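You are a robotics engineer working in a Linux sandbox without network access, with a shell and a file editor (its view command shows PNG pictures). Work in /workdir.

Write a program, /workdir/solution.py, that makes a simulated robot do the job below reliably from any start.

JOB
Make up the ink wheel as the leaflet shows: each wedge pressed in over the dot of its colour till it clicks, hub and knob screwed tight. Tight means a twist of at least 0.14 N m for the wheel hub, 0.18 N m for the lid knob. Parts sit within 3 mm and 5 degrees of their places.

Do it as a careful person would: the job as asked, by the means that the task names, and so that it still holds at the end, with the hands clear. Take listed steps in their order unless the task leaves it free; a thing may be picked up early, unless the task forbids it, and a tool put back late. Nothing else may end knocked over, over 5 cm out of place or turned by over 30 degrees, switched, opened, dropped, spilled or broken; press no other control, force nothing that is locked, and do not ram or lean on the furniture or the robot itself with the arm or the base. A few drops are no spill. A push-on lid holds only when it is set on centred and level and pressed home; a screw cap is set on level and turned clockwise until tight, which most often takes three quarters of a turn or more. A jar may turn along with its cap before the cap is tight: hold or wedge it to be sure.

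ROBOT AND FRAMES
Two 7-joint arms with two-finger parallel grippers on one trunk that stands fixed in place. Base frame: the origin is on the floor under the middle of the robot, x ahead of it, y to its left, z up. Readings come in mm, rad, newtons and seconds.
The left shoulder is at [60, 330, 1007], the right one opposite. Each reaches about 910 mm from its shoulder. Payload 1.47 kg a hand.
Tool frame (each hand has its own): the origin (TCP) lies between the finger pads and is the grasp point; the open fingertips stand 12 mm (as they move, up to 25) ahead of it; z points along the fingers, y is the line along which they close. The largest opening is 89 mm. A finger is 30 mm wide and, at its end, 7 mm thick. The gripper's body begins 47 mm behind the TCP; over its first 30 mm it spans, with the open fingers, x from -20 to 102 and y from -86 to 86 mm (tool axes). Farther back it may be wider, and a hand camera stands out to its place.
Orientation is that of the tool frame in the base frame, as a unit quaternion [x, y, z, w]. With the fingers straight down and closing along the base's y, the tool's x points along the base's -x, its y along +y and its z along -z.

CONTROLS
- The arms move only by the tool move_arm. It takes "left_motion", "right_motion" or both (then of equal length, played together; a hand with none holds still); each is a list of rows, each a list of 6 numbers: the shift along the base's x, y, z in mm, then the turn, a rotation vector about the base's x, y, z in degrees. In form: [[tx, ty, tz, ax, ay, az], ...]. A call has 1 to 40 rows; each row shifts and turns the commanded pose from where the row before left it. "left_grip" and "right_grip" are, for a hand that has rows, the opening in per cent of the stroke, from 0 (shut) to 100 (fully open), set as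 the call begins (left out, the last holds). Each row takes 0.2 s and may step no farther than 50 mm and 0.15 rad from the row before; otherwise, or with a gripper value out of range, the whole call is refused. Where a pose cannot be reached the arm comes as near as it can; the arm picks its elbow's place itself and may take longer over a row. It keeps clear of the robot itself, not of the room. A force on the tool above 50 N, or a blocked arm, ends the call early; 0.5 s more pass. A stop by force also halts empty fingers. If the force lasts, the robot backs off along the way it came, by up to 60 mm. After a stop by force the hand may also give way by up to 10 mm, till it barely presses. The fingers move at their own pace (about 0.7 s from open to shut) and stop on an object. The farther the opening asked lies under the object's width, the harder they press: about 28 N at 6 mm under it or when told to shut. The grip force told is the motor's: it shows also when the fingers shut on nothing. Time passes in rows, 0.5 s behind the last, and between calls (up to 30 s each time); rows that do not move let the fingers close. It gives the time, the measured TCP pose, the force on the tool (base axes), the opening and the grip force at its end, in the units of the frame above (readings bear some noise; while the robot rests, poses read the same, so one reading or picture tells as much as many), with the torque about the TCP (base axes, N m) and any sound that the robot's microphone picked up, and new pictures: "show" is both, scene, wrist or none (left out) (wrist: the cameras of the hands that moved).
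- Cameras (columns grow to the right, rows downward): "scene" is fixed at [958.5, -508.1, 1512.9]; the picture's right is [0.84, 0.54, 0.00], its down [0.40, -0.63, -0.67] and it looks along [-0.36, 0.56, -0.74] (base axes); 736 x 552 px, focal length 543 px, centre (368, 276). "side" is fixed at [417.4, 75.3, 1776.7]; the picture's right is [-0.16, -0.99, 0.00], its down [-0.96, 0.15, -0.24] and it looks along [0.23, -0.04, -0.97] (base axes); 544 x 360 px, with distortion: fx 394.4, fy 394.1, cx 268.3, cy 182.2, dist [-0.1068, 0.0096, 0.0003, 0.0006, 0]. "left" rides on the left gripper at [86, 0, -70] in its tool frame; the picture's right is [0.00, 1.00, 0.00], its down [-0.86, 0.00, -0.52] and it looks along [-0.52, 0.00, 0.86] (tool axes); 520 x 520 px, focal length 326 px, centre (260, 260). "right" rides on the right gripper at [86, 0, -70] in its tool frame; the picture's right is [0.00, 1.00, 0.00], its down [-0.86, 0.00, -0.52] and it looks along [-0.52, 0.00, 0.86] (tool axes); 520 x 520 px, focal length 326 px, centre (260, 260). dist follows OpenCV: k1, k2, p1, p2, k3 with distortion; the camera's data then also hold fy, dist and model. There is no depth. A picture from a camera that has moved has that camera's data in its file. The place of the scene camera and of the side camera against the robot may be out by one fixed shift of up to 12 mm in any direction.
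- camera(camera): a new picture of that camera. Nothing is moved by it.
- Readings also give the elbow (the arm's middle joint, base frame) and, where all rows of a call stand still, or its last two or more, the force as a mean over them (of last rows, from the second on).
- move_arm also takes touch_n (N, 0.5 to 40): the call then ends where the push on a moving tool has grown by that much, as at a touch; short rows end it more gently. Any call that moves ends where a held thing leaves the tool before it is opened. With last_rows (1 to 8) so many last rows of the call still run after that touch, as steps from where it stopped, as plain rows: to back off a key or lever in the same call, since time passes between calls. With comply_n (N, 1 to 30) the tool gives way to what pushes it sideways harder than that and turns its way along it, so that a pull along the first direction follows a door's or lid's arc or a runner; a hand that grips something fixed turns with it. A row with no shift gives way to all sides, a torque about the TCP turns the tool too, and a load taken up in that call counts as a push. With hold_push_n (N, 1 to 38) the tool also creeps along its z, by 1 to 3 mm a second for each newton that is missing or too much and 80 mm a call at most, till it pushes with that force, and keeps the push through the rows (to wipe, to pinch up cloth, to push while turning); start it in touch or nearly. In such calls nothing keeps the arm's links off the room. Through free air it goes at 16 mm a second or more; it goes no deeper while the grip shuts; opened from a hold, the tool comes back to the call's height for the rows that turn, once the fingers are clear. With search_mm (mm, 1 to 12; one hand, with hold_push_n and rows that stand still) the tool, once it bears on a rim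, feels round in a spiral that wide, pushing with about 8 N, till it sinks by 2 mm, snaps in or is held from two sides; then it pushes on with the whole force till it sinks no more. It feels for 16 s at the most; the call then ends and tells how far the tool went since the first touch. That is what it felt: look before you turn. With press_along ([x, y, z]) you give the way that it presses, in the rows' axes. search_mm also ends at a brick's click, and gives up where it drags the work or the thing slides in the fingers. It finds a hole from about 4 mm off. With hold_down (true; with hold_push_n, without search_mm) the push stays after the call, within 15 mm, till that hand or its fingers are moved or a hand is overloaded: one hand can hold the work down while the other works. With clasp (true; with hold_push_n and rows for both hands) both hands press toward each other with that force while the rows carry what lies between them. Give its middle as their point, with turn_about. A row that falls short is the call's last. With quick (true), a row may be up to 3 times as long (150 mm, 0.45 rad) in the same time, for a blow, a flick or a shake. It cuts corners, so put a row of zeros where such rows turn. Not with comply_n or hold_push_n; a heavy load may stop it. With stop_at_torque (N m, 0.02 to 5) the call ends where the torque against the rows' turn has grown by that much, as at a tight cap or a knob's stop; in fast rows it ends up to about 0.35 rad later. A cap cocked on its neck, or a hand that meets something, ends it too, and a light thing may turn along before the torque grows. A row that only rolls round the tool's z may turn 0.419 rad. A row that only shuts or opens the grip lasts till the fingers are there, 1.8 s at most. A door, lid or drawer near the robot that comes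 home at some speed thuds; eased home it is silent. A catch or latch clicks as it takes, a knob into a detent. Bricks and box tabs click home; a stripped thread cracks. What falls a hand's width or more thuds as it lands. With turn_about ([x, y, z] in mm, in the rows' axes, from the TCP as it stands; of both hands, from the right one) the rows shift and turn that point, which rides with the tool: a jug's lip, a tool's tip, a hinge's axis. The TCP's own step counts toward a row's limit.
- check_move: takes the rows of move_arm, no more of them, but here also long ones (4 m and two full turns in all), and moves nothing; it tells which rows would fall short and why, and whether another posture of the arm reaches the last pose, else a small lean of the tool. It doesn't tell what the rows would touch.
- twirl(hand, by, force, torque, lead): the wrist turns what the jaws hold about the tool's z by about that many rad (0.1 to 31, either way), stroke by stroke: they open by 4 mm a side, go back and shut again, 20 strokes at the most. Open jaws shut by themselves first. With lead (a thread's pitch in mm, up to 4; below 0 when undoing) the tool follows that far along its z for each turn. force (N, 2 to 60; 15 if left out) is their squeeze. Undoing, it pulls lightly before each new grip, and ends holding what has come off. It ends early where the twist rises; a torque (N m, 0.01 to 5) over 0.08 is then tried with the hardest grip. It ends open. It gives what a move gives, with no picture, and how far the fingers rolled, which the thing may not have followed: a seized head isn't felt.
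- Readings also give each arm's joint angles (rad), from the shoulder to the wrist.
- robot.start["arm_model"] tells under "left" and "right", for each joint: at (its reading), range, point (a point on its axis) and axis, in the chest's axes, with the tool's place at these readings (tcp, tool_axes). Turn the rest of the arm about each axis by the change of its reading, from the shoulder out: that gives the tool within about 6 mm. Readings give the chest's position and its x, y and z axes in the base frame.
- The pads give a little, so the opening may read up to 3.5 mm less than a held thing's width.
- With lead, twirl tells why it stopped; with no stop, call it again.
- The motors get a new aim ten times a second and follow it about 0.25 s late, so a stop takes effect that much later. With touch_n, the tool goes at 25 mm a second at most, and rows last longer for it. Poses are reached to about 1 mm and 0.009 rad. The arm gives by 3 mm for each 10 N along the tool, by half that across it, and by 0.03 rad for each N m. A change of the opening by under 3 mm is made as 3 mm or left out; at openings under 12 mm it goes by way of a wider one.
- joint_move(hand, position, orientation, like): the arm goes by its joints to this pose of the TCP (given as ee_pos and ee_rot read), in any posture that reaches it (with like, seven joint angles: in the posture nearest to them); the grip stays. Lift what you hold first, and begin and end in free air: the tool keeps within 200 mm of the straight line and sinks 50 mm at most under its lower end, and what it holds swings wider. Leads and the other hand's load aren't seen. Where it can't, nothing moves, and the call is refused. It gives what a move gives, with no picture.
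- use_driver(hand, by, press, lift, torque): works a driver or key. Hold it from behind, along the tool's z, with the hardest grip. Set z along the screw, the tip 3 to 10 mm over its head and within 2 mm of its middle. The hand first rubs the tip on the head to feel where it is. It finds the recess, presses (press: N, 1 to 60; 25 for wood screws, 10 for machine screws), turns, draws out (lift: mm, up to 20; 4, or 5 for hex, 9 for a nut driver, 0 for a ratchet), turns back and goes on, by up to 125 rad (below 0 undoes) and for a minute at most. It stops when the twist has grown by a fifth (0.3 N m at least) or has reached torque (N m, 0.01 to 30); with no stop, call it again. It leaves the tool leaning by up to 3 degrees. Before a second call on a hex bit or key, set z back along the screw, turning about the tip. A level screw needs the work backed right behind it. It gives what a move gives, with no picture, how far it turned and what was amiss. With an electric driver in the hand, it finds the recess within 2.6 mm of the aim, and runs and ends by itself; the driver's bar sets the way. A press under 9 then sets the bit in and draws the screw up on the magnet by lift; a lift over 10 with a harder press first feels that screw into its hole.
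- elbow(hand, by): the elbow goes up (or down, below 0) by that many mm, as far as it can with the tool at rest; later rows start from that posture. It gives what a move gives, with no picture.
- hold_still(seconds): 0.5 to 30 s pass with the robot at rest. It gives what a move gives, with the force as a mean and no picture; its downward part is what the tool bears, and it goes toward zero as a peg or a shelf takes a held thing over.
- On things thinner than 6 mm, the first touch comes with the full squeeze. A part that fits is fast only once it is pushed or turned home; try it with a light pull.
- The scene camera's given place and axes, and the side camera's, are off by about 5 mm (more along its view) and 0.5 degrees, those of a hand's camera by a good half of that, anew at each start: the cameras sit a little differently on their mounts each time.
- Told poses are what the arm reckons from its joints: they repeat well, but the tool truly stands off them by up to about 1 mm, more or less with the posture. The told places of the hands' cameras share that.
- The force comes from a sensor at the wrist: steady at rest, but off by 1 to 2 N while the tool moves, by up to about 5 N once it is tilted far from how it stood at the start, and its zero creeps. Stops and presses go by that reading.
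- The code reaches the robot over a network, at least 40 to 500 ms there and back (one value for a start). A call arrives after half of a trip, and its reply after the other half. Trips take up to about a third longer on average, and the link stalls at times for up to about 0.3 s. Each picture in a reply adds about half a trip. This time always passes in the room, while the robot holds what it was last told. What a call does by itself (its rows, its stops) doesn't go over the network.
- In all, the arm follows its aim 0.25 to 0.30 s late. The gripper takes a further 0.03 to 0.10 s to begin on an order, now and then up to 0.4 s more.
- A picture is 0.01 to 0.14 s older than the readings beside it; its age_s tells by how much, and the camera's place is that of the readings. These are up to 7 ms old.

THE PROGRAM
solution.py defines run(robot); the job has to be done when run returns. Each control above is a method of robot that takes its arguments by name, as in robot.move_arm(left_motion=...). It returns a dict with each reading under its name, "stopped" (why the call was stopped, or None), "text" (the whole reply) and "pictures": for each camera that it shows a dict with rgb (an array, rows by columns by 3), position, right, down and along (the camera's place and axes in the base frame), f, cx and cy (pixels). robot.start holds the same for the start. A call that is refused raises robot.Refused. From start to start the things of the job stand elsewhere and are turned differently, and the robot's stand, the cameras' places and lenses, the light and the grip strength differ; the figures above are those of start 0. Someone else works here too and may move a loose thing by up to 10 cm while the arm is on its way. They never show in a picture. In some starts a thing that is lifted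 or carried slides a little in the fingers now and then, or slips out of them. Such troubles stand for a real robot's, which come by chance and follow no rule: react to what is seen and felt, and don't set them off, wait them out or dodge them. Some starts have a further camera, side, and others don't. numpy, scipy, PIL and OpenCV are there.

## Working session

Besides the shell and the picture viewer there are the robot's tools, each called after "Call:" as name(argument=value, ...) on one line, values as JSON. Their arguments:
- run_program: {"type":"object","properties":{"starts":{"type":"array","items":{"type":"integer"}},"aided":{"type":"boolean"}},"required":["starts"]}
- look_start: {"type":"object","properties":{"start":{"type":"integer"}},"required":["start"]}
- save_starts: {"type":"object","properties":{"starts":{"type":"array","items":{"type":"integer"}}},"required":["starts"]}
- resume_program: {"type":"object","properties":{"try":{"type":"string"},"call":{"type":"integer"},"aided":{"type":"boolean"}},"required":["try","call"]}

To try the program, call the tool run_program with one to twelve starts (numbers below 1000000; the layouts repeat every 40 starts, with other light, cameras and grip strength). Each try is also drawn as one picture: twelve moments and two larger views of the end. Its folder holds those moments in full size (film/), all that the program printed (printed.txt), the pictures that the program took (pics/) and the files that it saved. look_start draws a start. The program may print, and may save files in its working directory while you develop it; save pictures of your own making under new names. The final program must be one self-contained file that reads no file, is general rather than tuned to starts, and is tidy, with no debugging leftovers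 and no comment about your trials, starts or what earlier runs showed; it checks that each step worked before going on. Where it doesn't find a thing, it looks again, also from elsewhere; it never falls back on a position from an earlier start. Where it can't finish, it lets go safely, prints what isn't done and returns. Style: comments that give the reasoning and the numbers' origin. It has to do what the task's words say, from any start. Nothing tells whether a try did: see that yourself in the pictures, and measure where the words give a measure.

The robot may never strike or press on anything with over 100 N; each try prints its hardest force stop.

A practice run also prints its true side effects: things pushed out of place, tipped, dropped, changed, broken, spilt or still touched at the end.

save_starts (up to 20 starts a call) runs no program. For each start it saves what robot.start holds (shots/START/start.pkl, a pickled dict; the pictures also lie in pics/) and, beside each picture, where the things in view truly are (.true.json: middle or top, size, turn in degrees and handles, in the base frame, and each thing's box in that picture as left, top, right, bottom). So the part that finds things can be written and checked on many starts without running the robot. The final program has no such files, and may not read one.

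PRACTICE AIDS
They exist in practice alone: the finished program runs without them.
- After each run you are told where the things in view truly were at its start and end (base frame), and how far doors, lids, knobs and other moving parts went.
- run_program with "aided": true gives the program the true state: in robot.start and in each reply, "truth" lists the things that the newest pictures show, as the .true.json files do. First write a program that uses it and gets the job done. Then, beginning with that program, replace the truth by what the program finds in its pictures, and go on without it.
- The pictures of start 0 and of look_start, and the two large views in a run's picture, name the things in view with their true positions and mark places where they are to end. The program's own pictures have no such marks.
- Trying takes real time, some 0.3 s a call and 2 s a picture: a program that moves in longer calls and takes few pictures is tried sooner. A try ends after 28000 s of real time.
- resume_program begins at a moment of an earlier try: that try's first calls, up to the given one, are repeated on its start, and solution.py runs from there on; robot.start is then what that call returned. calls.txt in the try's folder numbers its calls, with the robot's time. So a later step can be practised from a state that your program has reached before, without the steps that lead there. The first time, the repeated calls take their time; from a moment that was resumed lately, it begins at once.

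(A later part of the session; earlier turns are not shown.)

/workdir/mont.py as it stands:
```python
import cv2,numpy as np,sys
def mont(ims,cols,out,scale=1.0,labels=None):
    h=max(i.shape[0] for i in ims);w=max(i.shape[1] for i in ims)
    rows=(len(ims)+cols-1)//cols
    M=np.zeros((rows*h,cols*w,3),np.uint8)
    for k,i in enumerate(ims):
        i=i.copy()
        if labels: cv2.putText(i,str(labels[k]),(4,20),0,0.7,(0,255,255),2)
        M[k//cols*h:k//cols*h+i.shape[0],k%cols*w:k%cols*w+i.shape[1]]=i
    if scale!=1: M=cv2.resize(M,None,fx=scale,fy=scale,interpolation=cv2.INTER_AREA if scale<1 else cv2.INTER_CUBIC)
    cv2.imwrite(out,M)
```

```bash
cd /workdir && cat src/f_job.py
```

```text
WHEEL_R = 72.0
SIX_WAYS = {0: 2, 1: 2, 2: 5, 5: 4, 3: 4, 4: 4}


class Job:
    def __init__(self, robot):
        self.left, self.right = Hand(robot, "left"), Hand(robot, "right")
        self.parts = all_parts()
        self.holder = None   # its pose, with x toward the red dot
        self.filled = []     # the pockets whose wedges have clicked
        self.done = []

    def hand_for(self, part):
        return self.right if part.round else self.left

    def loose_parts(self):
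        return [part for part in self.parts.values() if part.place is not None and part not in self.done]

    # Getting about

    def park(self, hand):
        place = [400, 400 * hand.sign, 1000]
        if apart(hand.aim, place) > 5:
            hand.move(above(hand.aim, max(hand.aim[2], 870)))
            hand.move(place, 180, (0, 0, 0))

    def skyline(self, a, b, radius, but=None):
        """The height of the tallest thing within radius of the way from a to b."""
        way = np.linspace(a, b, 40)
        things = [(part.place, part.radius, part.place[2] + part.top) for part in self.loose_parts() if part is not but]
        if self.holder is not None:
            stacked = {"wheel hub": 812, "lid": 812, "lid knob": 820}
            things.append((self.holder[:3, 3], WHEEL_R, max([778] + [stacked.get(part.name, 0) for part in self.done])))
        return max([778] + [top for place, size, top in things
                            if min(apart(place, point) for point in way) < radius + size + 15])

    def travel(self, hand, place, yaw, lean=(0, 0, 0), gap=None):
        """Take the empty hand to a place, over all that stands on the table."""
        self.park(self.left if hand is self.right else self.right)
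        cruise = self.skyline(hand.aim, place, 70) + 40
        if hand.aim[2] < cruise:
            hand.move(above(hand.aim, cruise), pace=20)
        hand.move(above(place, max(place[2], cruise)), yaw, lean, gap)
        if place[2] < cruise:
            hand.move(place, pace=20)

    def survey(self, hand, x, y):
        """A wide view from 300 mm up; it shows from about 100 mm before (x, y) to 200 mm beyond."""
        self.travel(hand, [x, y, 1000], 180, (0, -15, 0), OPEN)
        return hand.look()

    def close_view(self, hand, place, z, roll, past=45, aside=0, gap=OPEN):
        """A view from nearly straight above a place: the camera stands 86 mm behind the TCP."""
        yaw = hand.yaw_at(place, roll)
        station = above(place, z) + past * heading(yaw) + aside * heading(yaw + 90)
        # Out of reach the hand first stays behind by up to 40 mm, and then leans.
        station -= np.clip(SPARE + 4 - hand.slack(station), 0, 40) * heading(hand.azimuth(station))
        self.travel(hand, station, yaw, hand.lean_for(station), gap)
        return hand.look()

    def stations(self, hand):
        return [(x, y * hand.sign) for x, y in ((600, 270), (490, 330), (600, 30), (490, 60), (580, 480), (690, 180), (560, -150))]

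    # The holder

    def wheel(self):
        shape = holder_shape(self.filled)
        return shape + HUB.at(frame([0, 0, 8.7])) if self.parts["hub"] in self.done else shape

    def match_holder(self, view, around, radius, yaws, others=Shape()):
        """The holder's pose in a view, or None. Its nine sectors are told apart by their colours."""
        shape = self.wheel()
        pose = spot(view, shape, above(around, TABLE), radius, [frame(yaw=yaw) for yaw in yaws])[0]
        marks = [carry(pocket(index), ring(4, 20 if index in self.filled else 0, (4, 0), 8).points) for index in range(9)]

        def inks_seen(pose):
            points = [carry(pose, mark) for mark in marks]
            return sum(np.linalg.norm(tone(view.colour(mark))[:2] - ink[:2]) < 0.5
                       for mark, ink in zip(points, INKS.values()) if view.shows(mark).all())

        pose = max((pose @ frame(yaw=40 * step) for step in range(9)), key=inks_seen)
        pose, _ = fit([view], shape, pose, {0: 2.5, 1: 2.5, 2: 8}, others)
        pose, agreement = fit([view], shape, pose, {0: 1, 1: 1, 5: 3, 2: 1}, others)
        note("holder", pose, agreement, inks_seen(pose))
        return pose if agreement > 0.4 and inks_seen(pose) >= 4 else None

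    def seek_holder(self):
        for x, y in [(620, 0), (500, 0), (620, 150), (620, -180), (700, -30)]:
            view = self.survey(self.right, x, y)
            pose = self.match_holder(view, [x + 40, y], 190, np.arange(0, 360 if self.filled else 40, 4))
            if pose is not None:
                self.holder = frame(above(pose[:3, 3], TABLE), bearing(pose[:, 0]))
                return
        raise Stuck("the holder is not to be seen")

    def track_holder(self, view, others=Shape()):
        """Renew the holder's pose from a close view; every push shifts it a little."""
        yaw = bearing(self.holder[:, 0])
        pose = self.match_holder(view, self.holder[:3, 3], 25, yaw + np.arange(-20, 21, 4), others)
        if pose is None:
            self.holder = None
            raise Setback("the holder is not where it was")
        self.holder = frame(above(pose[:3, 3], TABLE), bearing(pose[:, 0]))
        return pose

    def calibrate(self, hand):
        """Find how a camera sits on its hand, from four views of the holder."""
        views, poses = [], []
        for roll, aside in ((60, 0), (180, 45), (180, -45), (300, 0)):
            views.append(self.close_view(hand, self.holder[:3, 3], 870, roll, 30, aside))
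            poses.append(self.track_holder(views[-1]))
        mount = mount_error(views, self.wheel(), poses)
        places = []
        for view in views:
            view.remount(mount)
            places.append(self.track_holder(view)[:3, 3])
        note("mount", hand.side, mount, np.ptp(places, axis=0))
        if np.ptp(places, axis=0)[:2].max() > 1.5:
            raise Setback("the views of the holder disagree")
        hand.mount = mount

    def room(self, hand, around, but=None):
        """A grid of places on the table, and how far each is from any edge or known thing."""
        around, edges = np.asarray(around, float), []
        for aside in (-40, 40):
            view = self.survey(hand, min(around[0] - 60, 660), around[1] + aside)
            light, grid, seen = view.plan(around - 260, around + 260, TABLE + 3, 2.0)
            tones = cv2.GaussianBlur(tone(light), (0, 0), 1)
            step = np.linalg.norm(cv2.morphologyEx(tones, cv2.MORPH_GRADIENT, np.ones((4, 4))), axis=-1)
            # Rims and parts make a step of 0.9 or more, shadows one of 0.3.
            edges.append((step > 0.6) | ~seen)
        # A sheen on the table moves with the camera, so only what both views show counts.
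        blocked = edges[0] & edges[1]
        blocked[np.linalg.norm((grid - self.holder[:3, 3])[..., :2], axis=-1) < WHEEL_R + 10] = but is not None
        for part in self.loose_parts():
            if part is not but:
                blocked |= np.linalg.norm((grid - part.place)[..., :2], axis=-1) < part.radius
        return grid, 2.0 * cv2.distanceTransform(np.pad(~blocked, 1).astype(np.uint8), cv2.DIST_L2, 5)[1:-1, 1:-1]

    def want_of_reach(self, place):
        """By how much the hands fall short of a holder here, when the next pockets face the left arm."""
        near_pockets = above(place, 790) - 30 * heading(self.left.azimuth(place))
        return max(0, 2 * SPARE - self.left.slack(near_pockets), 2 * SPARE - self.right.slack(above(place, 785)))

    def handy_place(self):
        """The nearest place that the holder can slide to in a straight line and both hands reach."""
        start = self.holder[:3, 3]
        grid, clear = self.room(self.right, start)

        def clearance(place):
            return clear[tuple(np.rint((place - grid[0, 0])[:2] / 2).astype(int))]

        need = min(WHEEL_R + 4, clearance(start) - 2)
        places = [start + step * heading(angle) for step in range(0, 170, 5) for angle in range(0, 360, 10)]
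        places.sort(key=lambda place: 10 * self.want_of_reach(place + [3, 0, 0]) + apart(place, start))
        return next(place for place in places if all(clearance(point) >= need for point in np.linspace(start, place, 20)))

    def shift_holder(self, place, turn):
        """Slide the holder by its stud and turn it; it is lifted by 1 mm so that it doesn't rub."""
        hand = self.right
        self.track_holder(self.close_view(hand, self.holder[:3, 3], 860, 180, 30))
        start = self.holder[:3, 3]
        lean = hand.lean_for(above(start, 785))
        along = attitude(0, lean).apply([0, 0, 1])
        # The tips' low corner stays 3 mm over the plateau round the stud.
        grasp = start + [0, 0, 11.5 + 15 * np.hypot(*along[:2])] - tip_length(6) * along
        yaw = hand.yaw_at(start, 180 + turn / 2)
        self.travel(hand, grasp + [0, 0, 25], yaw, lean, 13)
        if hand.touch(grasp[2], 4, 1.5):
            raise Setback("the fingers did not get down beside the stud")
        hand.grip(0)
        hand.move(hand.aim + [0, 0, 1])
        hand.move(hand.aim + place - start, yaw + turn, pace=10)
        hand.move(hand.aim - [0, 0, 1])
        hand.grip(13)
        hand.move(hand.aim + [0, 0, 30], pace=10)
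        self.holder = frame(place, bearing(self.holder[:, 0]) + turn)
        self.track_holder(self.close_view(hand, place, 860, 180, 30))

    def ready_holder(self, part=None):
        """See to it that the holder is known and stands where this part can be put on it."""
        if self.holder is None:
            self.seek_holder()
        if not self.right.mount.any():
            self.calibrate(self.right)
        for _ in range(3):
            place = self.holder[:3, 3]
            if self.want_of_reach(place) < SPARE:
                break
            self.shift_holder(self.handy_place(), 0)
        if not self.left.mount.any():
            self.calibrate(self.left)
        if not part.round and not self.reaches_pocket(part):
            # The leaflet's steps fill three pockets in a row: turn the middle one to the left arm.
            place, middle = self.holder[:3, 3], part.index // 3 * 3 + 1
            self.shift_holder(place, wrap(self.left.azimuth(place) + 180 - bearing((self.holder @ pocket(middle))[:, 0])))

    def reaches_pocket(self, part):
        return self.left.slack(above((self.holder @ pocket(part.index))[:3, 3], 790)) >= SPARE

    # Loose parts

    def take_stock(self):
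        for hand in (self.left, self.right):
            x, y = self.stations(hand)[0]
            view = self.survey(hand, x, y)
            for part in self.parts.values():
                if self.hand_for(part) is hand:
                    sightings = part.sightings(view, [x + 30, y, TRAY], 250, 2)
                    if sightings and sightings[0][0] > 0.42:
                        part.place = sightings[0][1][:3, 3]
        note("stock", [part.name for part in self.parts.values() if part.place is None])

    def leads(self, part):
        """Places to look for a part: where it was last seen, then what wide views suggest."""
        hand = self.hand_for(part)
        stations = self.stations(hand)
        if part.place is not None:
            yield part.place
            stations.insert(0, (np.clip(part.place[0] - 50, 450, 680), part.place[1]))
        for least in (0.3, 0.05):
            for x, y in stations:
                for score, pose in part.sightings(self.survey(hand, x, y), [x + 30, y, TRAY], 230, 3)[:2]:
                    note("lead", part.name, score, pose)
                    if score > least and hand.slack(pose[:3, 3] + [0, 0, 35], hand.outward(pose[:3, 3], 30)) > 0:
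                        yield pose[:3, 3]

    def inspect(self, part, place):
        """The pose of a part near a place, from two views on opposite sides; None if it isn't there."""
        hand = self.hand_for(part)
        z = max(self.skyline(place, place, 70) + 40, TRAY + part.top + 70)
        rolls = sorted((90, 270), key=lambda roll: abs(roll - hand.roll(hand.aim, hand.yaw)))
        views = [self.close_view(hand, place, z, rolls[0])]
        sightings = part.sightings(views[0], place, 45, 2)
        if not sightings or sightings[0][0] < 0.1:
            return None
        place = sightings[0][1][:3, 3]
        views.append(self.close_view(hand, place, z, rolls[1]))
        pose, agreement = fit(views, part.shape, sightings[0][1], {axis: span for axis, span in SIX_WAYS.items() if axis != 5 or not part.round})
        score = agreement * min(part.cover(view, pose) for view in views)
        note("inspect", part.name, sightings[0][0], pose, tilt_of(pose), agreement, score)
        if score < 0.3:
            return None
        ground = min((TABLE, TRAY), key=lambda z: abs(z - pose[2, 3]))
        if tilt_of(pose) < 4 and abs(pose[2, 3] - ground) < 2.4:
            middle = carry(pose, [0, 0, part.top / 2])
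            pose, _ = fit(views, part.shape, frame(above(middle, ground), bearing(pose[:, 0])), {0: 1, 1: 1} if part.round else {0: 1, 1: 1, 5: 2})
        return pose

    def find(self, part):
        for place in self.leads(part):
            pose = self.inspect(part, place)
            if pose is not None:
                part.place = pose[:3, 3]
                return pose
        raise Stuck(f"the {part.name} is not to be seen")

    def pinch(self, part, pose, grip):
        """Take hold of a part; grip is the tool's pose in the part's frame."""
        hand, tool = self.hand_for(part), pose @ grip
        yaw, lean = yaw_and_lean(tool)
        self.travel(hand, tool[:3, 3] + [0, 0, part.top - part.tip + 14], yaw, lean, part.width + 12)
        hand.home_in(tool[:3, 3] + [0, 0, part.top - part.tip + 6], yaw, lean)
        if hand.touch(tool[2, 3], 4, 1.2):
            raise Setback("the fingers landed on something")
        hand.grip(part.width - 10)
        note("pinch", part.name, hand.gap, np.linalg.inv(tool) @ hand.pose)
        if not -4 < hand.gap - part.width < 5:
            raise Setback("the fingers did not close on it")
        # Closing centres the part between the fingers and squares it to them.
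        hand.load = np.linalg.inv(hand.pose) @ pose
        hand.load[1, 3], hand.load[:3, :3] = 0, grip[:3, :3].T
        note(hand.look() and self.in_hand(hand.look(), part))

    def carry_to(self, part, pose):
        """Carry the held part low, so that a fall would be short, to above a pose for it."""
        hand = self.hand_for(part)
        tool = pose @ np.linalg.inv(hand.load)
        rise = tool[2, 3] - pose[2, 3]
        z = self.skyline(hand.aim, tool[:3, 3], part.radius, part) + 6 + rise
        try:
            if hand.aim[2] < z:
                hand.move(above(hand.aim, z), pace=10)
            hand.move(above(tool[:3, 3], z), *yaw_and_lean(tool), pace=25)
        finally:
            part.place = above(carry(hand.pose, hand.load[:3, 3]), TRAY)

    def let_go(self, part):
        hand = self.hand_for(part)
        hand.grip(part.width + 5)
        hand.load = None
        hand.move(hand.aim + [0, 0, part.top - part.tip + 8], pace=6)

    def put_down(self, part):
        """Set the held part upright on its home, turned so that the hand leans away from its shoulder."""
        hand = self.hand_for(part)
        poses = [frame(part.home, yaw) for yaw in range(0, 360, 10)]

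        def ease(pose):
            tool = pose @ np.linalg.inv(hand.load)
            yaw, lean = yaw_and_lean(tool)
            roll = hand.roll(part.home, yaw)
            return min(hand.slack(tool[:3, 3], lean), 200) - 1000 * (abs(roll - 180) > 150) - 0.01 * abs(abs(roll - 180) - 90)

        pose = max(poses, key=ease)
        self.carry_to(part, pose)
        hand.touch((pose @ np.linalg.inv(hand.load))[2, 3] - 8, 3, 1.5)
        self.let_go(part)

    def free_place(self, part):
        """A clear, flat place well within reach, near the part and among the things on the table."""
        hand = self.hand_for(part)
        around = part.place - max(0, 70 - hand.slack(above(part.place, 790))) * heading(hand.azimuth(part.place))
        grid, clear = self.room(hand, around, part)
        places, clear = grid[::3, ::3].reshape(-1, 3), clear[::3, ::3].ravel()
        front = min(thing.place[0] for thing in self.parts.values() if thing.place is not None)
        cost = (np.linalg.norm(places - around, axis=1) + 30 * np.clip(part.radius + 14 - clear, 0, None)
                + 30 * np.clip(front - places[:, 0], 0, None)
                + 30 * np.clip([3 * SPARE - hand.slack(above(place, 790)) for place in places], 0, None))
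        return above(places[cost.argmin()], TRAY)

    def grip_on(self, part, side, swing=0.0):
        """The tool's pose in the part's frame: the camera looks toward side, and the hand
        is swung about the line between the fingertips."""
        turn = attitude(side) * Rotation.from_euler("y", swing, degrees=True)
        return frame([0, 0, part.tip] - tip_length(part.width) * turn.apply([0, 0, 1]), turn=turn)

    def ease_of(self, hand, tool):
        """Above 0 where the arm reaches a pose of the tool, with its wrist 25 degrees from its ends."""
        yaw, lean = yaw_and_lean(tool)
        return min(hand.slack(tool[:3, 3], lean) - SPARE, 155 - abs(hand.roll(tool[:3, 3], yaw) - 180))

    def take(self, part, goal, tries):
        """Pick up a part so that it can go to goal. One that lies tilted or far off is first put right."""
        hand = self.hand_for(part)
        for _ in range(4):
            pose = self.find(part)
            if part.round:
                pose = pose @ frame(yaw=hand.yaw_at(part.place, 90 + 45 * (tries % 4)) - bearing(pose[:, 0]) - 90)
            grips = [self.grip_on(part, side) for side in (90, -90)]
            if not part.round:
                grips.sort(key=lambda grip: -min(self.ease_of(hand, pose @ grip), self.ease_of(hand, goal @ grip)))
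            if pose[2, 3] in (TABLE, TRAY) and self.ease_of(hand, pose @ grips[0]) >= 0:
                part.home = part.place
                return self.pinch(part, pose, grips[0])
            if part.home is None:
                part.home = self.free_place(part)
            # A wedge can also be held by one flank and the corner across from it.
            sides = range(0, 360, 15) if part.round else (90, -90, 20, -20, 160, -160)
            grips = [self.grip_on(part, side, swing) for swing in range(0, 41, 4) for side in sides]
            grip = min(grips, key=lambda grip: 180 - tilt_of(pose @ grip) - 10 * min(0, self.ease_of(hand, pose @ grip))
                       + 12 * (abs(grip[0, 1]) < 0.9 and not part.round))
            note("rearrange", part.name, part.home, yaw_and_lean(pose @ grip), self.ease_of(hand, pose @ grip))
            self.pinch(part, pose, grip)
            self.put_down(part)
        raise Setback("it would not lie flat")

    def in_hand(self, view, part):
        """How the held part has slid in the fingers, as a pose in its own frame."""
        expected = view.tool @ self.hand_for(part).load
        pose, agreement = fit([view], part.shape, expected, {1: 3, 2: 3, 3: 6})
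        slid = np.linalg.inv(expected) @ pose
        note("in hand", part.name, carry(slid, [0, 0, part.tip]) - [0, 0, part.tip], tilt_of(slid), agreement)
        return slid

    def hover(self, part, seat):
        """Bring the held part over its seat on the holder; gives the tool's pose for that seat."""
        hand = self.hand_for(part)
        for _ in range(3):
            before = self.holder[:3, 3]
            self.carry_to(part, seat())
            view = hand.look()
            self.in_hand(view, part)
            self.track_holder(view, part.shape.at(view.tool @ hand.load))
            if apart(before, self.holder[:3, 3]) < 8:
                break
        tool = seat() @ np.linalg.inv(hand.load)
        if self.ease_of(hand, tool) < -SPARE / 2:
            raise Setback("its place is out of reach")
        return tool

    # The leaflet's steps

    def set_wedge(self, part, tries):
        hand = self.left

        def seat():
            return self.holder @ pocket(part.index)

        self.take(part, seat(), tries)
        tool = self.hover(part, seat)
        yaw, place = yaw_and_lean(tool)[0], tool[:3, 3]
        hand.home_in(place + [0, 0, 14], yaw)
        # The fingers are wider than the wedge's narrow end and may land on its neighbours;
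        # from there it drops the last few mm. Unpressed it rests 2.4 mm high.
        hand.touch(place[2] + 3, 2)
        note("released at", hand.place - place)
        self.let_go(part)
        part.place = seat()[:3, 3]
        self.press_wedge(part, seat())
        self.filled.append(part.index)

    def press_wedge(self, part, seat):
        hand = self.left
        flush = carry(seat, [6, 0, WEDGE_TOP + tip_length(0)])
        hand.move(flush + [0, 0, 15], gap=0)
        hand.grip(0)
        hand.touch(flush[2] - 3, 2)
        height = hand.place[2] - flush[2]
        note("top at", height)
        if not 0 < height < 5.5:
            raise Setback("it did not drop into its pocket")
        for force in (22, 34):
            hand.touch(flush[2] - 22, force)
            note("press", force, hand.place - flush, said(hand.reply))
            clicked = "snap" in hand.reply["text"]
            if clicked:
                break
        hand.move(flush + [0, 0, 15], pace=4)
        if not clicked:
            raise Setback("it did not click")

    def lower_onto_pin(self, part, pin_top, lowest):
        """Lower the held part over the holder's axis. pin_top is the height of the part's foot if it
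        lands on the pin's top; then it is lifted and tried a little aside."""
        hand = self.right

        def seat():
            place = above(self.holder[:3, 3], pin_top)
            return frame(place, hand.yaw_at(place, 30) - 90)

        tool = self.hover(part, seat)
        yaw, place = yaw_and_lean(tool)[0], tool[:3, 3]
        for radius, angle in [(0, 0)] + [(1.0, 60 * k) for k in range(6)] + [(2.0, 45 * k) for k in range(8)]:
            hand.home_in(place + radius * heading(angle) + [0, 0, 3], yaw)
            hand.touch(place[2] - pin_top + lowest - 3, 3)
            foot = pin_top + hand.place[2] - place[2]
            note("lowered", part.name, radius, angle, hand.place - place, foot)
            if foot < pin_top - 2.5:
                return foot
        raise Setback("it did not go over the pin")

    def screw_on(self, part, seated, torque):
        hand = self.right
        snug = False
        for _ in range(12):
            if snug:
                tight = hand.twist(35, 1, 20, torque)
                foot = carry(hand.pose, hand.load[:3, 3])[2]
                note("foot", foot)
                if tight:
                    hand.resync()
                    return self.let_go(part)
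                snug = False
            else:
                snug = hand.twist(300, 12, 6, 0.09)
            hand.grip(part.width + 9)
            hand.resync()
            hand.move(yaw=hand.yaw_at(hand.aim, 150 if snug else 30), lean=(0, 0, 0))
            hand.grip(0)
        raise Stuck(f"the {part.name} does not get tight")

    def set_hub(self, part, tries):
        self.take(part, None, tries)
        self.lower_onto_pin(part, TABLE + STUD_TOP, 758)
        self.screw_on(part, 758.7, 0.25)

    def set_lid(self, part, tries):
        self.take(part, None, tries)
        self.lower_onto_pin(part, 788.5, 762)
        self.let_go(part)

    def set_knob(self, part, tries):
        self.take(part, None, tries)
        self.lower_onto_pin(part, 811.3, 799)
        self.screw_on(part, 800, 0.3)

    def recover(self, part):
        """After a setback: put down what is still held, and get the fingers open and clear."""
        for hand in (self.left, self.right):
            if hand.load is not None and abs(hand.gap - part.width) < 5:
                self.put_down(part)
            hand.load = None
            if hand.aim[2] < 840:
                hand.grip(hand.gap + 6)
                hand.move(above(hand.aim, 850), pace=10)

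    def work(self):
        self.take_stock()
        steps = [(name, self.set_wedge) for name in LEAFLET]
        for name, step in steps + [("hub", self.set_hub), ("lid", self.set_lid), ("knob", self.set_knob)]:
            part = self.parts[name]
            for tries in range(8):
                try:
                    if tries:
                        self.recover(part)
                    self.ready_holder(part)
                    step(part, tries)
                    break
                except Setback as setback:
                    print(f"{part.name}: {setback}; trying again")
            else:
                raise Stuck(f"the {part.name} would not go in place")
            self.done.append(part)


def run(robot):
    job = Job(robot)
    try:
        job.work()
    except Stuck as reason:
        print(f"stopped: {reason}")
    note(job)
    for hand in (job.left, job.right):
        job.park(hand)
```

```bash
cd /workdir && cat src/c_vision.py; cat build.py; cat exp/dbg.py; cat dev.py; sed -n 300,400p runs/015_start6/notes.txt
```

```text
class View:
    """One picture of a hand's camera. mount is that camera's error of place and axes."""

    def __init__(self, picture, tool, gap, mount):
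        # Blur mixes light, not pixel values, so edges are true only with the gamma undone.
        self.light = (picture["rgb"].astype(np.float32) / 255) ** 2.2
        self.told = np.eye(4)
        self.told[:3] = np.transpose([picture[name] for name in ("right", "down", "along", "position")])
        self.focal, self.centre = picture["f"], np.array([picture["cx"], picture["cy"]]) - 0.5
        self.tool, self.fingers = tool, fingers_shape(gap).at(tool)
        self.remount(mount)

    def remount(self, mount):
        self.pose = nudged(self.told, mount)
        self.eye = self.pose[:3, 3]

    def project(self, points):
        v = (points - self.eye) @ self.pose[:3, :3]
        return self.centre + self.focal * v[..., :2] / np.maximum(v[..., 2:], 1)

    def onto(self, points, z):
        """Where the lines of sight through these points meet the level plane at height z."""
        return self.eye + (points - self.eye) * (z - self.eye[2]) / (points[..., 2:] - self.eye[2])

    def shows(self, points):
        """Which points are in the picture, clear of the fingers and of the gripper's body."""
        u, v = self.project(points).T
        height, width = self.light.shape[:2]
        inside = (u > 4) & (u < width - 5) & (v > 4) & (v < 0.92 * height)
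        return inside & ~self.fingers.hides(points, self.eye)

    def sample(self, pixels):
        flat = pixels.reshape(len(pixels), -1, 2).astype(np.float32)
        light = cv2.remap(self.light, flat, None, cv2.INTER_CUBIC, borderMode=cv2.BORDER_REPLICATE)
        return light.clip(0).reshape(*pixels.shape[:-1], 3)

    def colour(self, points):
        """The median light of these points."""
        return np.median(self.sample(self.project(points)), 0)

    def plan(self, low, high, z, grain):
        """The level plane at height z as a map, its grid of places, and which of them are seen."""
        x, y = np.meshgrid(np.arange(low[0], high[0], grain), np.arange(low[1], high[1], grain), indexing="ij")
        grid = np.stack([x, y, np.full_like(x, z)], -1)
        return self.sample(self.project(grid)), grid, self.shows(grid.reshape(-1, 3)).reshape(x.shape)


def contrast(a, b):
    """How far two lights differ, plainly and as a share of 0..1 that is alike in light and shade.

    A change of brightness alone counts a third, since shadows make such edges too.
    """
    step, level = a - b, (a + b) / 2 + 0.004
    size = np.linalg.norm(level, axis=-1)
    shade = (step * level).sum(-1) / size
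    plain = np.sqrt(np.maximum((step ** 2).sum(-1) - 0.89 * shade ** 2, 0))
    return plain, plain / (plain + 0.06 * size + 0.001)


class Edges:
    """The edge points of a shape that a view should show, and the contrast met across each."""

    def __init__(self, view, shape, pose, reach, others=Shape()):
        placed = shape.at(pose)
        seen = view.shows(placed.points) & ~(placed + others).hides(placed.points, view.eye)
        self.view, self.points = view, shape.points[seen]
        self.pixels = view.project(placed.points[seen])
        along = view.project(placed.points[seen] + 0.1 * placed.tangents[seen]) - self.pixels
        along /= np.linalg.norm(along, axis=1, keepdims=True) + 1e-9
        self.normals = along[:, ::-1] * [1, -1]
        self.middle = int(2 * reach)
        across = np.arange(-self.middle - 2, self.middle + 3)[:, None] / 2
        if seen.any():
            cuts = self.pixels[:, None] + across * self.normals[:, None]
            light = sum(view.sample(cuts + s * along[:, None]) for s in (-1.5, 0, 1.5)) / 3
        else:
            light = np.zeros((0, len(across), 3))
        self.plain, self.share = contrast(light[:, 4:], light[:, :-4])

    def shift(self, pose):
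        """How many pixels each point moves across its edge if the shape takes this pose."""
        return ((self.view.project(carry(pose, self.points)) - self.pixels) * self.normals).sum(1)

    def peaks(self):
        """Where each point's edge truly runs (px across it), and a weight: 0 where there is none."""
        rows = np.arange(len(self.points))
        best = self.plain.argmax(1)
        inner = best.clip(1, 2 * self.middle - 1)
        a, b, c = (self.plain[rows, inner + k] for k in (-1, 0, 1))
        offset = (inner - self.middle + ((a - c) / (2 * (a - 2 * b + c) - 1e-9)).clip(-1, 1)) / 2
        return offset, np.where(best == inner, self.share[rows, inner], 0)


def moved(pose, axes, amounts):
    return nudged(pose, np.asarray(amounts) @ np.eye(6)[list(axes)])


def rates_of(found, pose, axes):
    """Pixels that each edge point moves per mm or degree, a column for each axis."""
    return np.transpose([np.concatenate([edges.shift(moved(pose, [axis], [0.1])) for edges in found])
                         for axis in axes]) * 10


def search(views, shape, pose, spans, others):
    """The pose, within spans of the one given, that lays the most edges on contrast."""
    rates = rates_of([Edges(view, shape, pose, 1, others) for view in views], pose, spans)
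    if len(rates) < 12:
        return pose
    travel = np.abs(rates).max(0) * list(spans.values()) + 1e-6
    share = np.concatenate([Edges(view, shape, pose, np.ceil(travel.sum()) + 1, others).share for view in views])
    # Steps of about a pixel; where that would make over 17 of them, the contrast is smeared to suit.
    counts = np.minimum(np.ceil(travel), 8).astype(int)
    share = cv2.GaussianBlur(share ** 2, (0, 1), max(1, 0.8 * max(travel / counts)))
    ranges = [np.linspace(-span, span, 2 * count + 1) for span, count in zip(spans.values(), counts)]
    trials = np.stack(np.meshgrid(*ranges), -1).reshape(-1, len(spans))
    columns = np.rint(share.shape[1] // 2 + 2 * trials @ rates.T).astype(int)
    return moved(pose, spans, trials[share[np.arange(len(share)), columns].sum(1).argmax()])


def fit(views, shape, pose, spans, others=Shape()):
    """A shape's pose and how well it agrees with the views (0..1).

    spans tells how far from the pose given to seek: {axis: mm or degrees}, where the axes 0 to 2
    are shifts and 3 to 5 are turns, all in the shape's own frame.
    """
    middle = frame(shape.points.mean(0))
    shape, pose, axes = shape.at(np.linalg.inv(middle)), pose @ middle, list(spans)
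    for scale in (1, 0.4):
        for first in range(0, len(axes), 3):
            pose = search(views, shape, pose, {axis: scale * spans[axis] for axis in axes[first:first + 3]}, others)
    for reach in (2, 1.5, 1.5):
        found = [Edges(view, shape, pose, reach, others) for view in views]
        offset, weight = np.concatenate([edges.peaks() for edges in found], 1)
        if np.count_nonzero(weight) < 12:
            return pose @ np.linalg.inv(middle), 0.0
        rates, amounts = rates_of(found, pose, axes), np.zeros(len(axes))
        for _ in range(6):
            # Cauchy weights: an edge that is 0.5 px off counts half.
            pull = rates.T * weight ** 2 / (1 + ((rates @ amounts - offset) / 0.5) ** 2)
            amounts = np.linalg.solve(pull @ rates + 0.01 * np.eye(len(axes)), pull @ offset)
        pose = moved(pose, axes, amounts)
    return pose @ np.linalg.inv(middle), float(np.mean(weight * (np.abs(rates @ amounts - offset) < 0.8)))


def edge_field(light):
    """A map's edges as vectors of doubled angle: alike for both senses, opposed when crossing."""
    light = cv2.GaussianBlur(light, (0, 0), 0.7)
    level = light + 0.004
    size = np.linalg.norm(level, axis=-1, keepdims=True)
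    dx, dy = (step - 0.67 * level * (step * level).sum(-1, keepdims=True) / size ** 2
              for step in np.gradient(light, axis=(0, 1)))
    xx, yy, xy = ((a * b).sum(-1) for a, b in ((dx, dx), (dy, dy), (dx, dy)))
    field = np.stack([xx - yy, 2 * xy], -1) / ((xx + yy)[..., None] + (0.03 * size + 0.0005) ** 2)
    return cv2.GaussianBlur(field.astype(np.float32), (0, 0), 0.9)


def summits(score, count, spacing):
    """The cells of a map's highest values, at least spacing cells apart."""
    score, cells = score.astype(np.float32), []
    for _ in range(count):
        i, j = np.unravel_index(score.argmax(), score.shape)
        cells.append((i, j))
        cv2.circle(score, (int(j), int(i)), int(spacing), -1.0, -1)
    return cells


def spot(view, shape, around, radius, stances, count=1):
    """The likeliest poses of a shape within radius of a place, found by matching its edges.

    stances are the poses to try, told from a point on the ground under the shape.
    """
    around = np.asarray(around, float)
    z = around[2] + shape.points[:, 2].mean()
    grain = max(1.0, 1.3 * (view.eye[2] - z) / view.focal)
    half = int((np.linalg.norm(shape.points, axis=1).max() + 15) / grain)
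    reach = (int(radius / grain) + half) * grain
    light, grid, seen = view.plan(around - reach, around + reach + grain / 2, z, grain)
    field = edge_field(light) * seen[..., None]
    scores = []
    for stance in stances:
        placed = shape.at(frame(around) @ stance)
        free = ~placed.hides(placed.points, view.eye)
        start, end = (view.onto(points[free], z) for points in (placed.points, placed.points + placed.tangents))
        cells = np.rint((start - around)[:, :2] / grain + half).astype(int).clip(0, 2 * half)
        doubled = 2 * np.arctan2(*(end - start).T[1::-1])
        template = np.zeros((2 * half + 1, 2 * half + 1, 2), np.float32)
        np.add.at(template, tuple(cells.T), -np.c_[np.cos(doubled), np.sin(doubled)])
        scores.append(cv2.matchTemplate(field, template, cv2.TM_CCORR) / len(cells))
    which = np.argmax(scores, 0)
    return [frame(above(grid[i + half, j + half], around[2])) @ stances[which[i, j]]
            for i, j in summits(np.max(scores, 0), count, 20 / grain)]


def tone(light):
    """Colour as ln(red / green), ln(blue / green) and, with less weight, ln(brightness)."""
    log = np.log(light + 0.002)
    return np.stack([log[..., 0] - log[..., 1], log[..., 2] - log[..., 1], 0.4 * log.mean(-1)], -1)


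def patches(view, colour, around, radius, z, count):
    """Places at height z where a patch of this tone stands out from nearly all its surround."""
    around, grain = np.asarray(around, float), 2.0
    light, grid, seen = view.plan(around - radius - 34, around + radius + 34, z, grain)
    tones = cv2.GaussianBlur(tone(light), (0, 0), 1.5)
    # 34 mm is beyond the outline of any patch sought, seen from its middle.
    shifts = np.rint(34 / grain * heading(np.arange(0, 360, 45.0))[:, :2]).astype(int)
    steps = np.sort([np.linalg.norm(tones - np.roll(tones, shift, (0, 1)), axis=-1) for shift in shifts], 0)[1]
    score = np.exp(-((tones - colour) ** 2).sum(-1) / 0.4) * steps / (steps + 0.3) * seen
    score = cv2.GaussianBlur(score, (0, 0), 2.5) * (np.abs(grid - around)[..., :2].max(-1) <= radius)
    return [grid[cell] for cell in summits(score, count, 25 / grain) if score[cell] > 0.1]


def mount_error(views, shape, poses):
    """The camera's mount error that makes all views agree on one pose of the shape on the table.

    poses are the shape's poses as fitted in each view. 
    """
    marks = []
    for view, pose in zip(views, poses):
        edges = Edges(view, shape, pose, 1.5)
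        offset, weight = edges.peaks()
        marks.append((edges, edges.pixels + offset[:, None] * edges.normals, weight))
    first = frame(above(poses[0][:3, 3], TABLE), bearing(poses[0][:, 0]))

    def misfit(x):
        pose, errors = moved(first, (0, 1, 5), x[6:9]), []
        for (edges, pixels, weight), stray in zip(marks, x[9:].reshape(-1, 3)):
            edges.view.remount(x[:6])
            found = edges.view.project(carry(pose, edges.points) + stray)
            errors.append(weight * ((found - pixels) * edges.normals).sum(1))
        # The pulls toward zero: mounts spread by 3 mm and 0.3 degrees, told poses stray by 0.2 mm.
        return np.concatenate(errors + [x[:6] / [3, 3, 3, 0.3, 0.3, 0.3], x[9:] / 0.2])

    return least_squares(misfit, np.zeros(9 + 3 * len(views))).x[:6]
import sys,glob,re
parts=sorted(glob.glob('src/*.py'))
txt='\n\n'.join(open(p).read().strip('\n')+'\n' for p in parts)
if len(sys.argv)>1:
    for m in sys.argv[1:]: txt+='\n\n'+open(m).read()
else:
    txt=''.join(l for l in txt.splitlines(True) if not l.strip().startswith('note('))
open('solution.py','w').write(txt)
print(len(txt.splitlines()),'lines')
import pickle as _pk
np.set_printoptions(suppress=True,precision=2,linewidth=200)
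_LOG=[]; _F=open('notes.txt','w')
def said(r): return [l[:60] for l in r['text'].split('\n') if not l.startswith(('left_','right_','chest','clock','left j','right j')) and 'as much as was asked' not in l]
def _fmt(a):
    if isinstance(a,np.ndarray) and a.shape==(4,4): return str(np.r_[a[:3,3],bearing(a[:,0])])
    if isinstance(a,(float,np.floating)): return '%.2f'%a
    return str(a)
def note(*a):
    if isinstance(a[0],Hand):
        h=a[0]; _LOG.append((h.reply['clock'],h.side,h.reply['pictures'][h.side],h.pose,h.gap,h.reply.get('truth'),h.mount.copy()))
        with open('log.pkl','ab') as f: _pk.dump(_LOG.pop(),f)
        note.n+=1; note.t=h.reply['clock']; return
    if isinstance(a[0],Job): return after(a[0])
    if isinstance(a[0],str): _F.write('%d t%.0f '%(note.n-1,note.t)+' '.join(map(_fmt,a))+'\n'); _F.flush()
note.n=0; note.t=0
_print=print
def print(*a): _print(*a); note('PRINT',*a)
def after(job): pass
import glob,pickle,time,sys
for p in sorted(glob.glob('/workdir/src/*.py')): exec(compile(open(p).read(),p,'exec'))
from mont import mont
def log(s): return pickle.load(open(f'/workdir/runs/010_start{s}/log.pkl','rb'))
LS=[3,8,11,13,17,24,26,27,29,32]
def srgb(light): return (light.clip(0,1)**(1/2.2)*255).astype(np.uint8)[...,::-1].copy()
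def draw(view,items,half=None,k=3,gain=1.0):
    im=cv2.resize(srgb(view.light*gain),None,fx=k,fy=k,interpolation=cv2.INTER_CUBIC)
    for shape,pose in items:
        e=Edges(view,shape,pose,1.5); off,w=e.peaks()
        for uv,o,ww in zip(e.pixels,off,w):
            cv2.circle(im,tuple(np.rint(((uv+.5)*k-.5)*16).astype(int)),16,(0,255,0) if ww>0.3 and abs(o)<.8 else (0,0,255),-1,cv2.LINE_AA,4)
    if half:
        c=((view.project(carry(items[0][1],[0,0,10]))+.5)*k).astype(int); h=half*k
        im=cv2.copyMakeBorder(im,h,h,h,h,0); c=np.clip(c,0,520*k); im=im[c[1]:c[1]+2*h,c[0]:c[0]+2*h]
    return im
ANG=[90,50,10,-30,-70,-110,-150,170,130]
def wedge_truth(t,k):
    # pose of a wedge from its bounding box in its own frame
    a=ANG[k]; P=carry(frame(yaw=a),np.c_[trapezium(),np.zeros(4)]); mid=(P.max(0)+P.min(0))/2
    c=np.array(t['centre'],float)-carry(frame(yaw=t['yaw']),mid); c[2]=t['foot_top_z'][0]
    return frame(c,t['yaw']+a)
def wedge_ids(T):
    # colour index from the size of the box is ambiguous; use list order when complete
    W=[t for t in T if t['name']=='ink wedge']; return W
def note(*a): pass
def runlog(r):
    L=[]
    with open(f'/workdir/runs/{r}/log.pkl','rb') as f:
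        while True:
            try: L.append(pickle.load(f))
            except EOFError: return L
def view_of(l): return View(l[2],l[3],l[4],l[6])
138 t1673 off [ 1.17 -0.85 -1.49]
138 t1673 pinch wheel hub 22.00 [ 0.43 -0.22 -0.01  0.21]
140 t1702 in hand wheel hub [ 0.   -1.18  1.54] 0.02 0.35
141 t1708 in hand wheel hub [ 0.   -0.13  0.22] 0.48 0.50
141 t1708 holder [650.6   -6.78 750.23  69.33] 0.58 5
141 t1708 off [-0.78 -0.23 -0.6 ]
141 t1708 lowered wheel hub 0 0 [ 0.12 -0.03 -5.6 ] 763.00
141 t1708 twist 300 by 299.70 [651.8  -7.  806.8] F [0.1, -0.7, 4.9] T 0.01 False 22.00 []
141 t1708   eased [651.8  -6.9 806.8] [-0.3, -1.2, 4.4] 0.01
141 t1708 fell short right [651.8  -6.9 806.7] [-1.6  0.1 -3.4] 48.76 30.00
141 t1708 twist 300 by 299.69 [651.2  -6.4 802.3] F [-1.7, -1.2, 6.7] T 0.02 False 22.00 []
141 t1708   eased [651.2  -6.5 802.3] [1.1, 0.3, 3.5] -0.01
141 t1708 twist 300 by 299.83 [650.8  -7.4 801.8] F [-2.4, -2.1, 5.7] T 0.02 False 22.00 []
141 t1708   eased [650.6  -7.1 801.8] [1.3, -0.6, 2.2] 0.00
141 t1708 twist 300 by 300.14 [651.6  -7.4 801.7] F [0.9, 0.1, 5.1] T 0.03 False 21.50 []
141 t1708   eased [651.4  -7.5 801.7] [0.6, 0.2, 4.3] -0.02
141 t1708 twist 300 by 300.02 [650.6  -6.1 801.6] F [-0.6, -0.4, 5.4] T 0.02 False 21.50 []
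141 t1708   eased [650.6  -6.1 801.6] [-1.6, -0.5, 4.5] 0.03
141 t1708 twist 300 by 299.79 [650.8  -6.2 801.2] F [-1.8, -0.7, 5.9] T 0.01 False 22.00 []
141 t1708   eased [650.8  -6.2 801.2] [-0.6, 0.3, 3.0] 0.02
141 t1708 twist 300 by 300.17 [650.3  -7.9 801.3] F [-2.1, -1.5, 5.2] T 0.03 False 22.00 []
141 t1708   eased [650.4  -7.8 801.3] [-1.5, -1.4, 3.8] 0.01
141 t1708 twist 300 by 300.07 [650.9  -7.5 800.9] F [-2.3, -1.7, 6.0] T 0.02 False 21.50 []
141 t1708   eased [651.   -7.4 800.9] [-1.3, -1.2, 3.7] 0.03
141 t1708 twist 300 by 299.80 [651.   -7.4 800.7] F [-1.9, -2.0, 7.3] T 0.01 False 22.00 []
141 t1708   eased [650.9  -7.4 800.8] [-0.1, -1.2, 4.4] 0.01
141 t1708 twist 300 by 299.97 [649.7  -6.9 800.7] F [-1.2, -0.2, 4.7] T 0.02 False 21.50 []
141 t1708   eased [649.6  -7.  800.7] [-0.2, -0.1, 2.9] 0.02
141 t1708 fell short right [651.1  -8.  800. ] [-0.8  1.8  0.9] 50.38 30.00
141 t1708 twist 300 by 300.07 [651.5  -5.6 800.5] F [1.3, 1.6, 6.1] T 0.03 False 21.50 []
141 t1708   eased [651.2  -6.1 800.5] [0.2, 1.7, 4.2] 0.02
141 t1708 twist 300 by 299.78 [650.8  -7.1 800.2] F [-1.4, -0.4, 5.8] T 0.03 False 22.00 []
141 t1708   eased [650.8  -7.1 800.2] [-0.8, 0.3, 4.2] -0.03
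141 t1708 PRINT stopped: the wheel hub does not get tight
```

```bash
cd /workdir && ls runs/015_start6 runs/015_start6/film; tail -80 runs/015_start6/calls.txt | cut -c1-260; tail -20 runs/015_start6/printed.txt
```

```text
runs/015_start6:
calls.txt
film
film.png
log.pkl
notes.txt
pics
printed.txt
solution.py

runs/015_start6/film:
00_0s.png
01_52s.png
02_103s.png
03_186s.png
04_291s.png
05_453s.png
06_662s.png
07_816s.png
08_1012s.png
09_1313s.png
10_1620s.png
11_1983s.png
785 1685.1 s move_arm
786 1686.7 s move_arm
787 1687.8 s move_arm
788 1690.1 s move_arm
789 1697.7 s move_arm
790 1699.0 s move_arm
791 1700.3 s move_arm
792 1701.6 s move_arm
793 1703.4 s move_arm
794 1706.4 s move_arm
795 1707.5 s move_arm
796 1709.8 s move_arm
797 1712.0 s move_arm
798 1713.1 s move_arm
799 1715.3 s move_arm
800 1719.2 s move_arm
801 1726.3 s move_arm
802 1727.8 s move_arm
803 1729.5 s move_arm
804 1738.1 s move_arm
805 1739.7 s move_arm
806 1741.1 s move_arm
807 1749.0 s move_arm
808 1750.4 s move_arm
809 1751.8 s move_arm
810 1760.4 s move_arm
811 1762.0 s move_arm
812 1770.0 s move_arm
813 1771.3 s move_arm
814 1772.7 s move_arm
815 1781.3 s move_arm
816 1782.9 s move_arm
817 1789.7 s move_arm
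818 1791.0 s move_arm
819 1793.2 s move_arm
820 1802.0 s move_arm
821 1803.6 s move_arm
822 1814.3 s move_arm
823 1815.7 s move_arm
824 1817.5 s move_arm
825 1826.1 s move_arm
826 1827.4 s move_arm
827 1835.0 s move_arm
828 1836.4 s move_arm
829 1837.7 s move_arm
830 1846.3 s move_arm
831 1847.9 s move_arm
832 1855.4 s move_arm
833 1856.7 s move_arm
834 1858.5 s move_arm
835 1867.1 s move_arm
836 1868.7 s move_arm
837 1875.4 s move_arm
838 1876.7 s move_arm
839 1878.5 s move_arm
840 1887.0 s move_arm
841 1889.0 s move_arm
842 1895.7 s move_arm
843 1897.1 s move_arm
844 1898.9 s move_arm
845 1907.5 s move_arm
846 1909.2 s move_arm
847 1915.9 s move_arm
848 1917.3 s move_arm
849 1918.7 s move_arm
850 1927.2 s move_arm
851 1928.7 s move_arm
852 1930.3 s move_arm
853 1939.5 s move_arm
854 1940.8 s move_arm
855 1943.0 s move_arm
856 1951.5 s move_arm
857 1953.1 s move_arm
858 1962.2 s move_arm
859 1963.5 s move_arm
860 1965.3 s move_arm
861 1974.0 s move_arm
862 1975.5 s move_arm
863 1976.8 s move_arm
864 1982.4 s move_arm
teal wedge: it did not drop into its pocket; trying again
green wedge: it did not drop into its pocket; trying again
brown wedge: it did not drop into its pocket; trying again
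brown wedge: it did not drop into its pocket; trying again
brown wedge: it did not drop into its pocket; trying again
brown wedge: it did not drop into its pocket; trying again
brown wedge: it did not drop into its pocket; trying again
stopped: the wheel hub does not get tight
```

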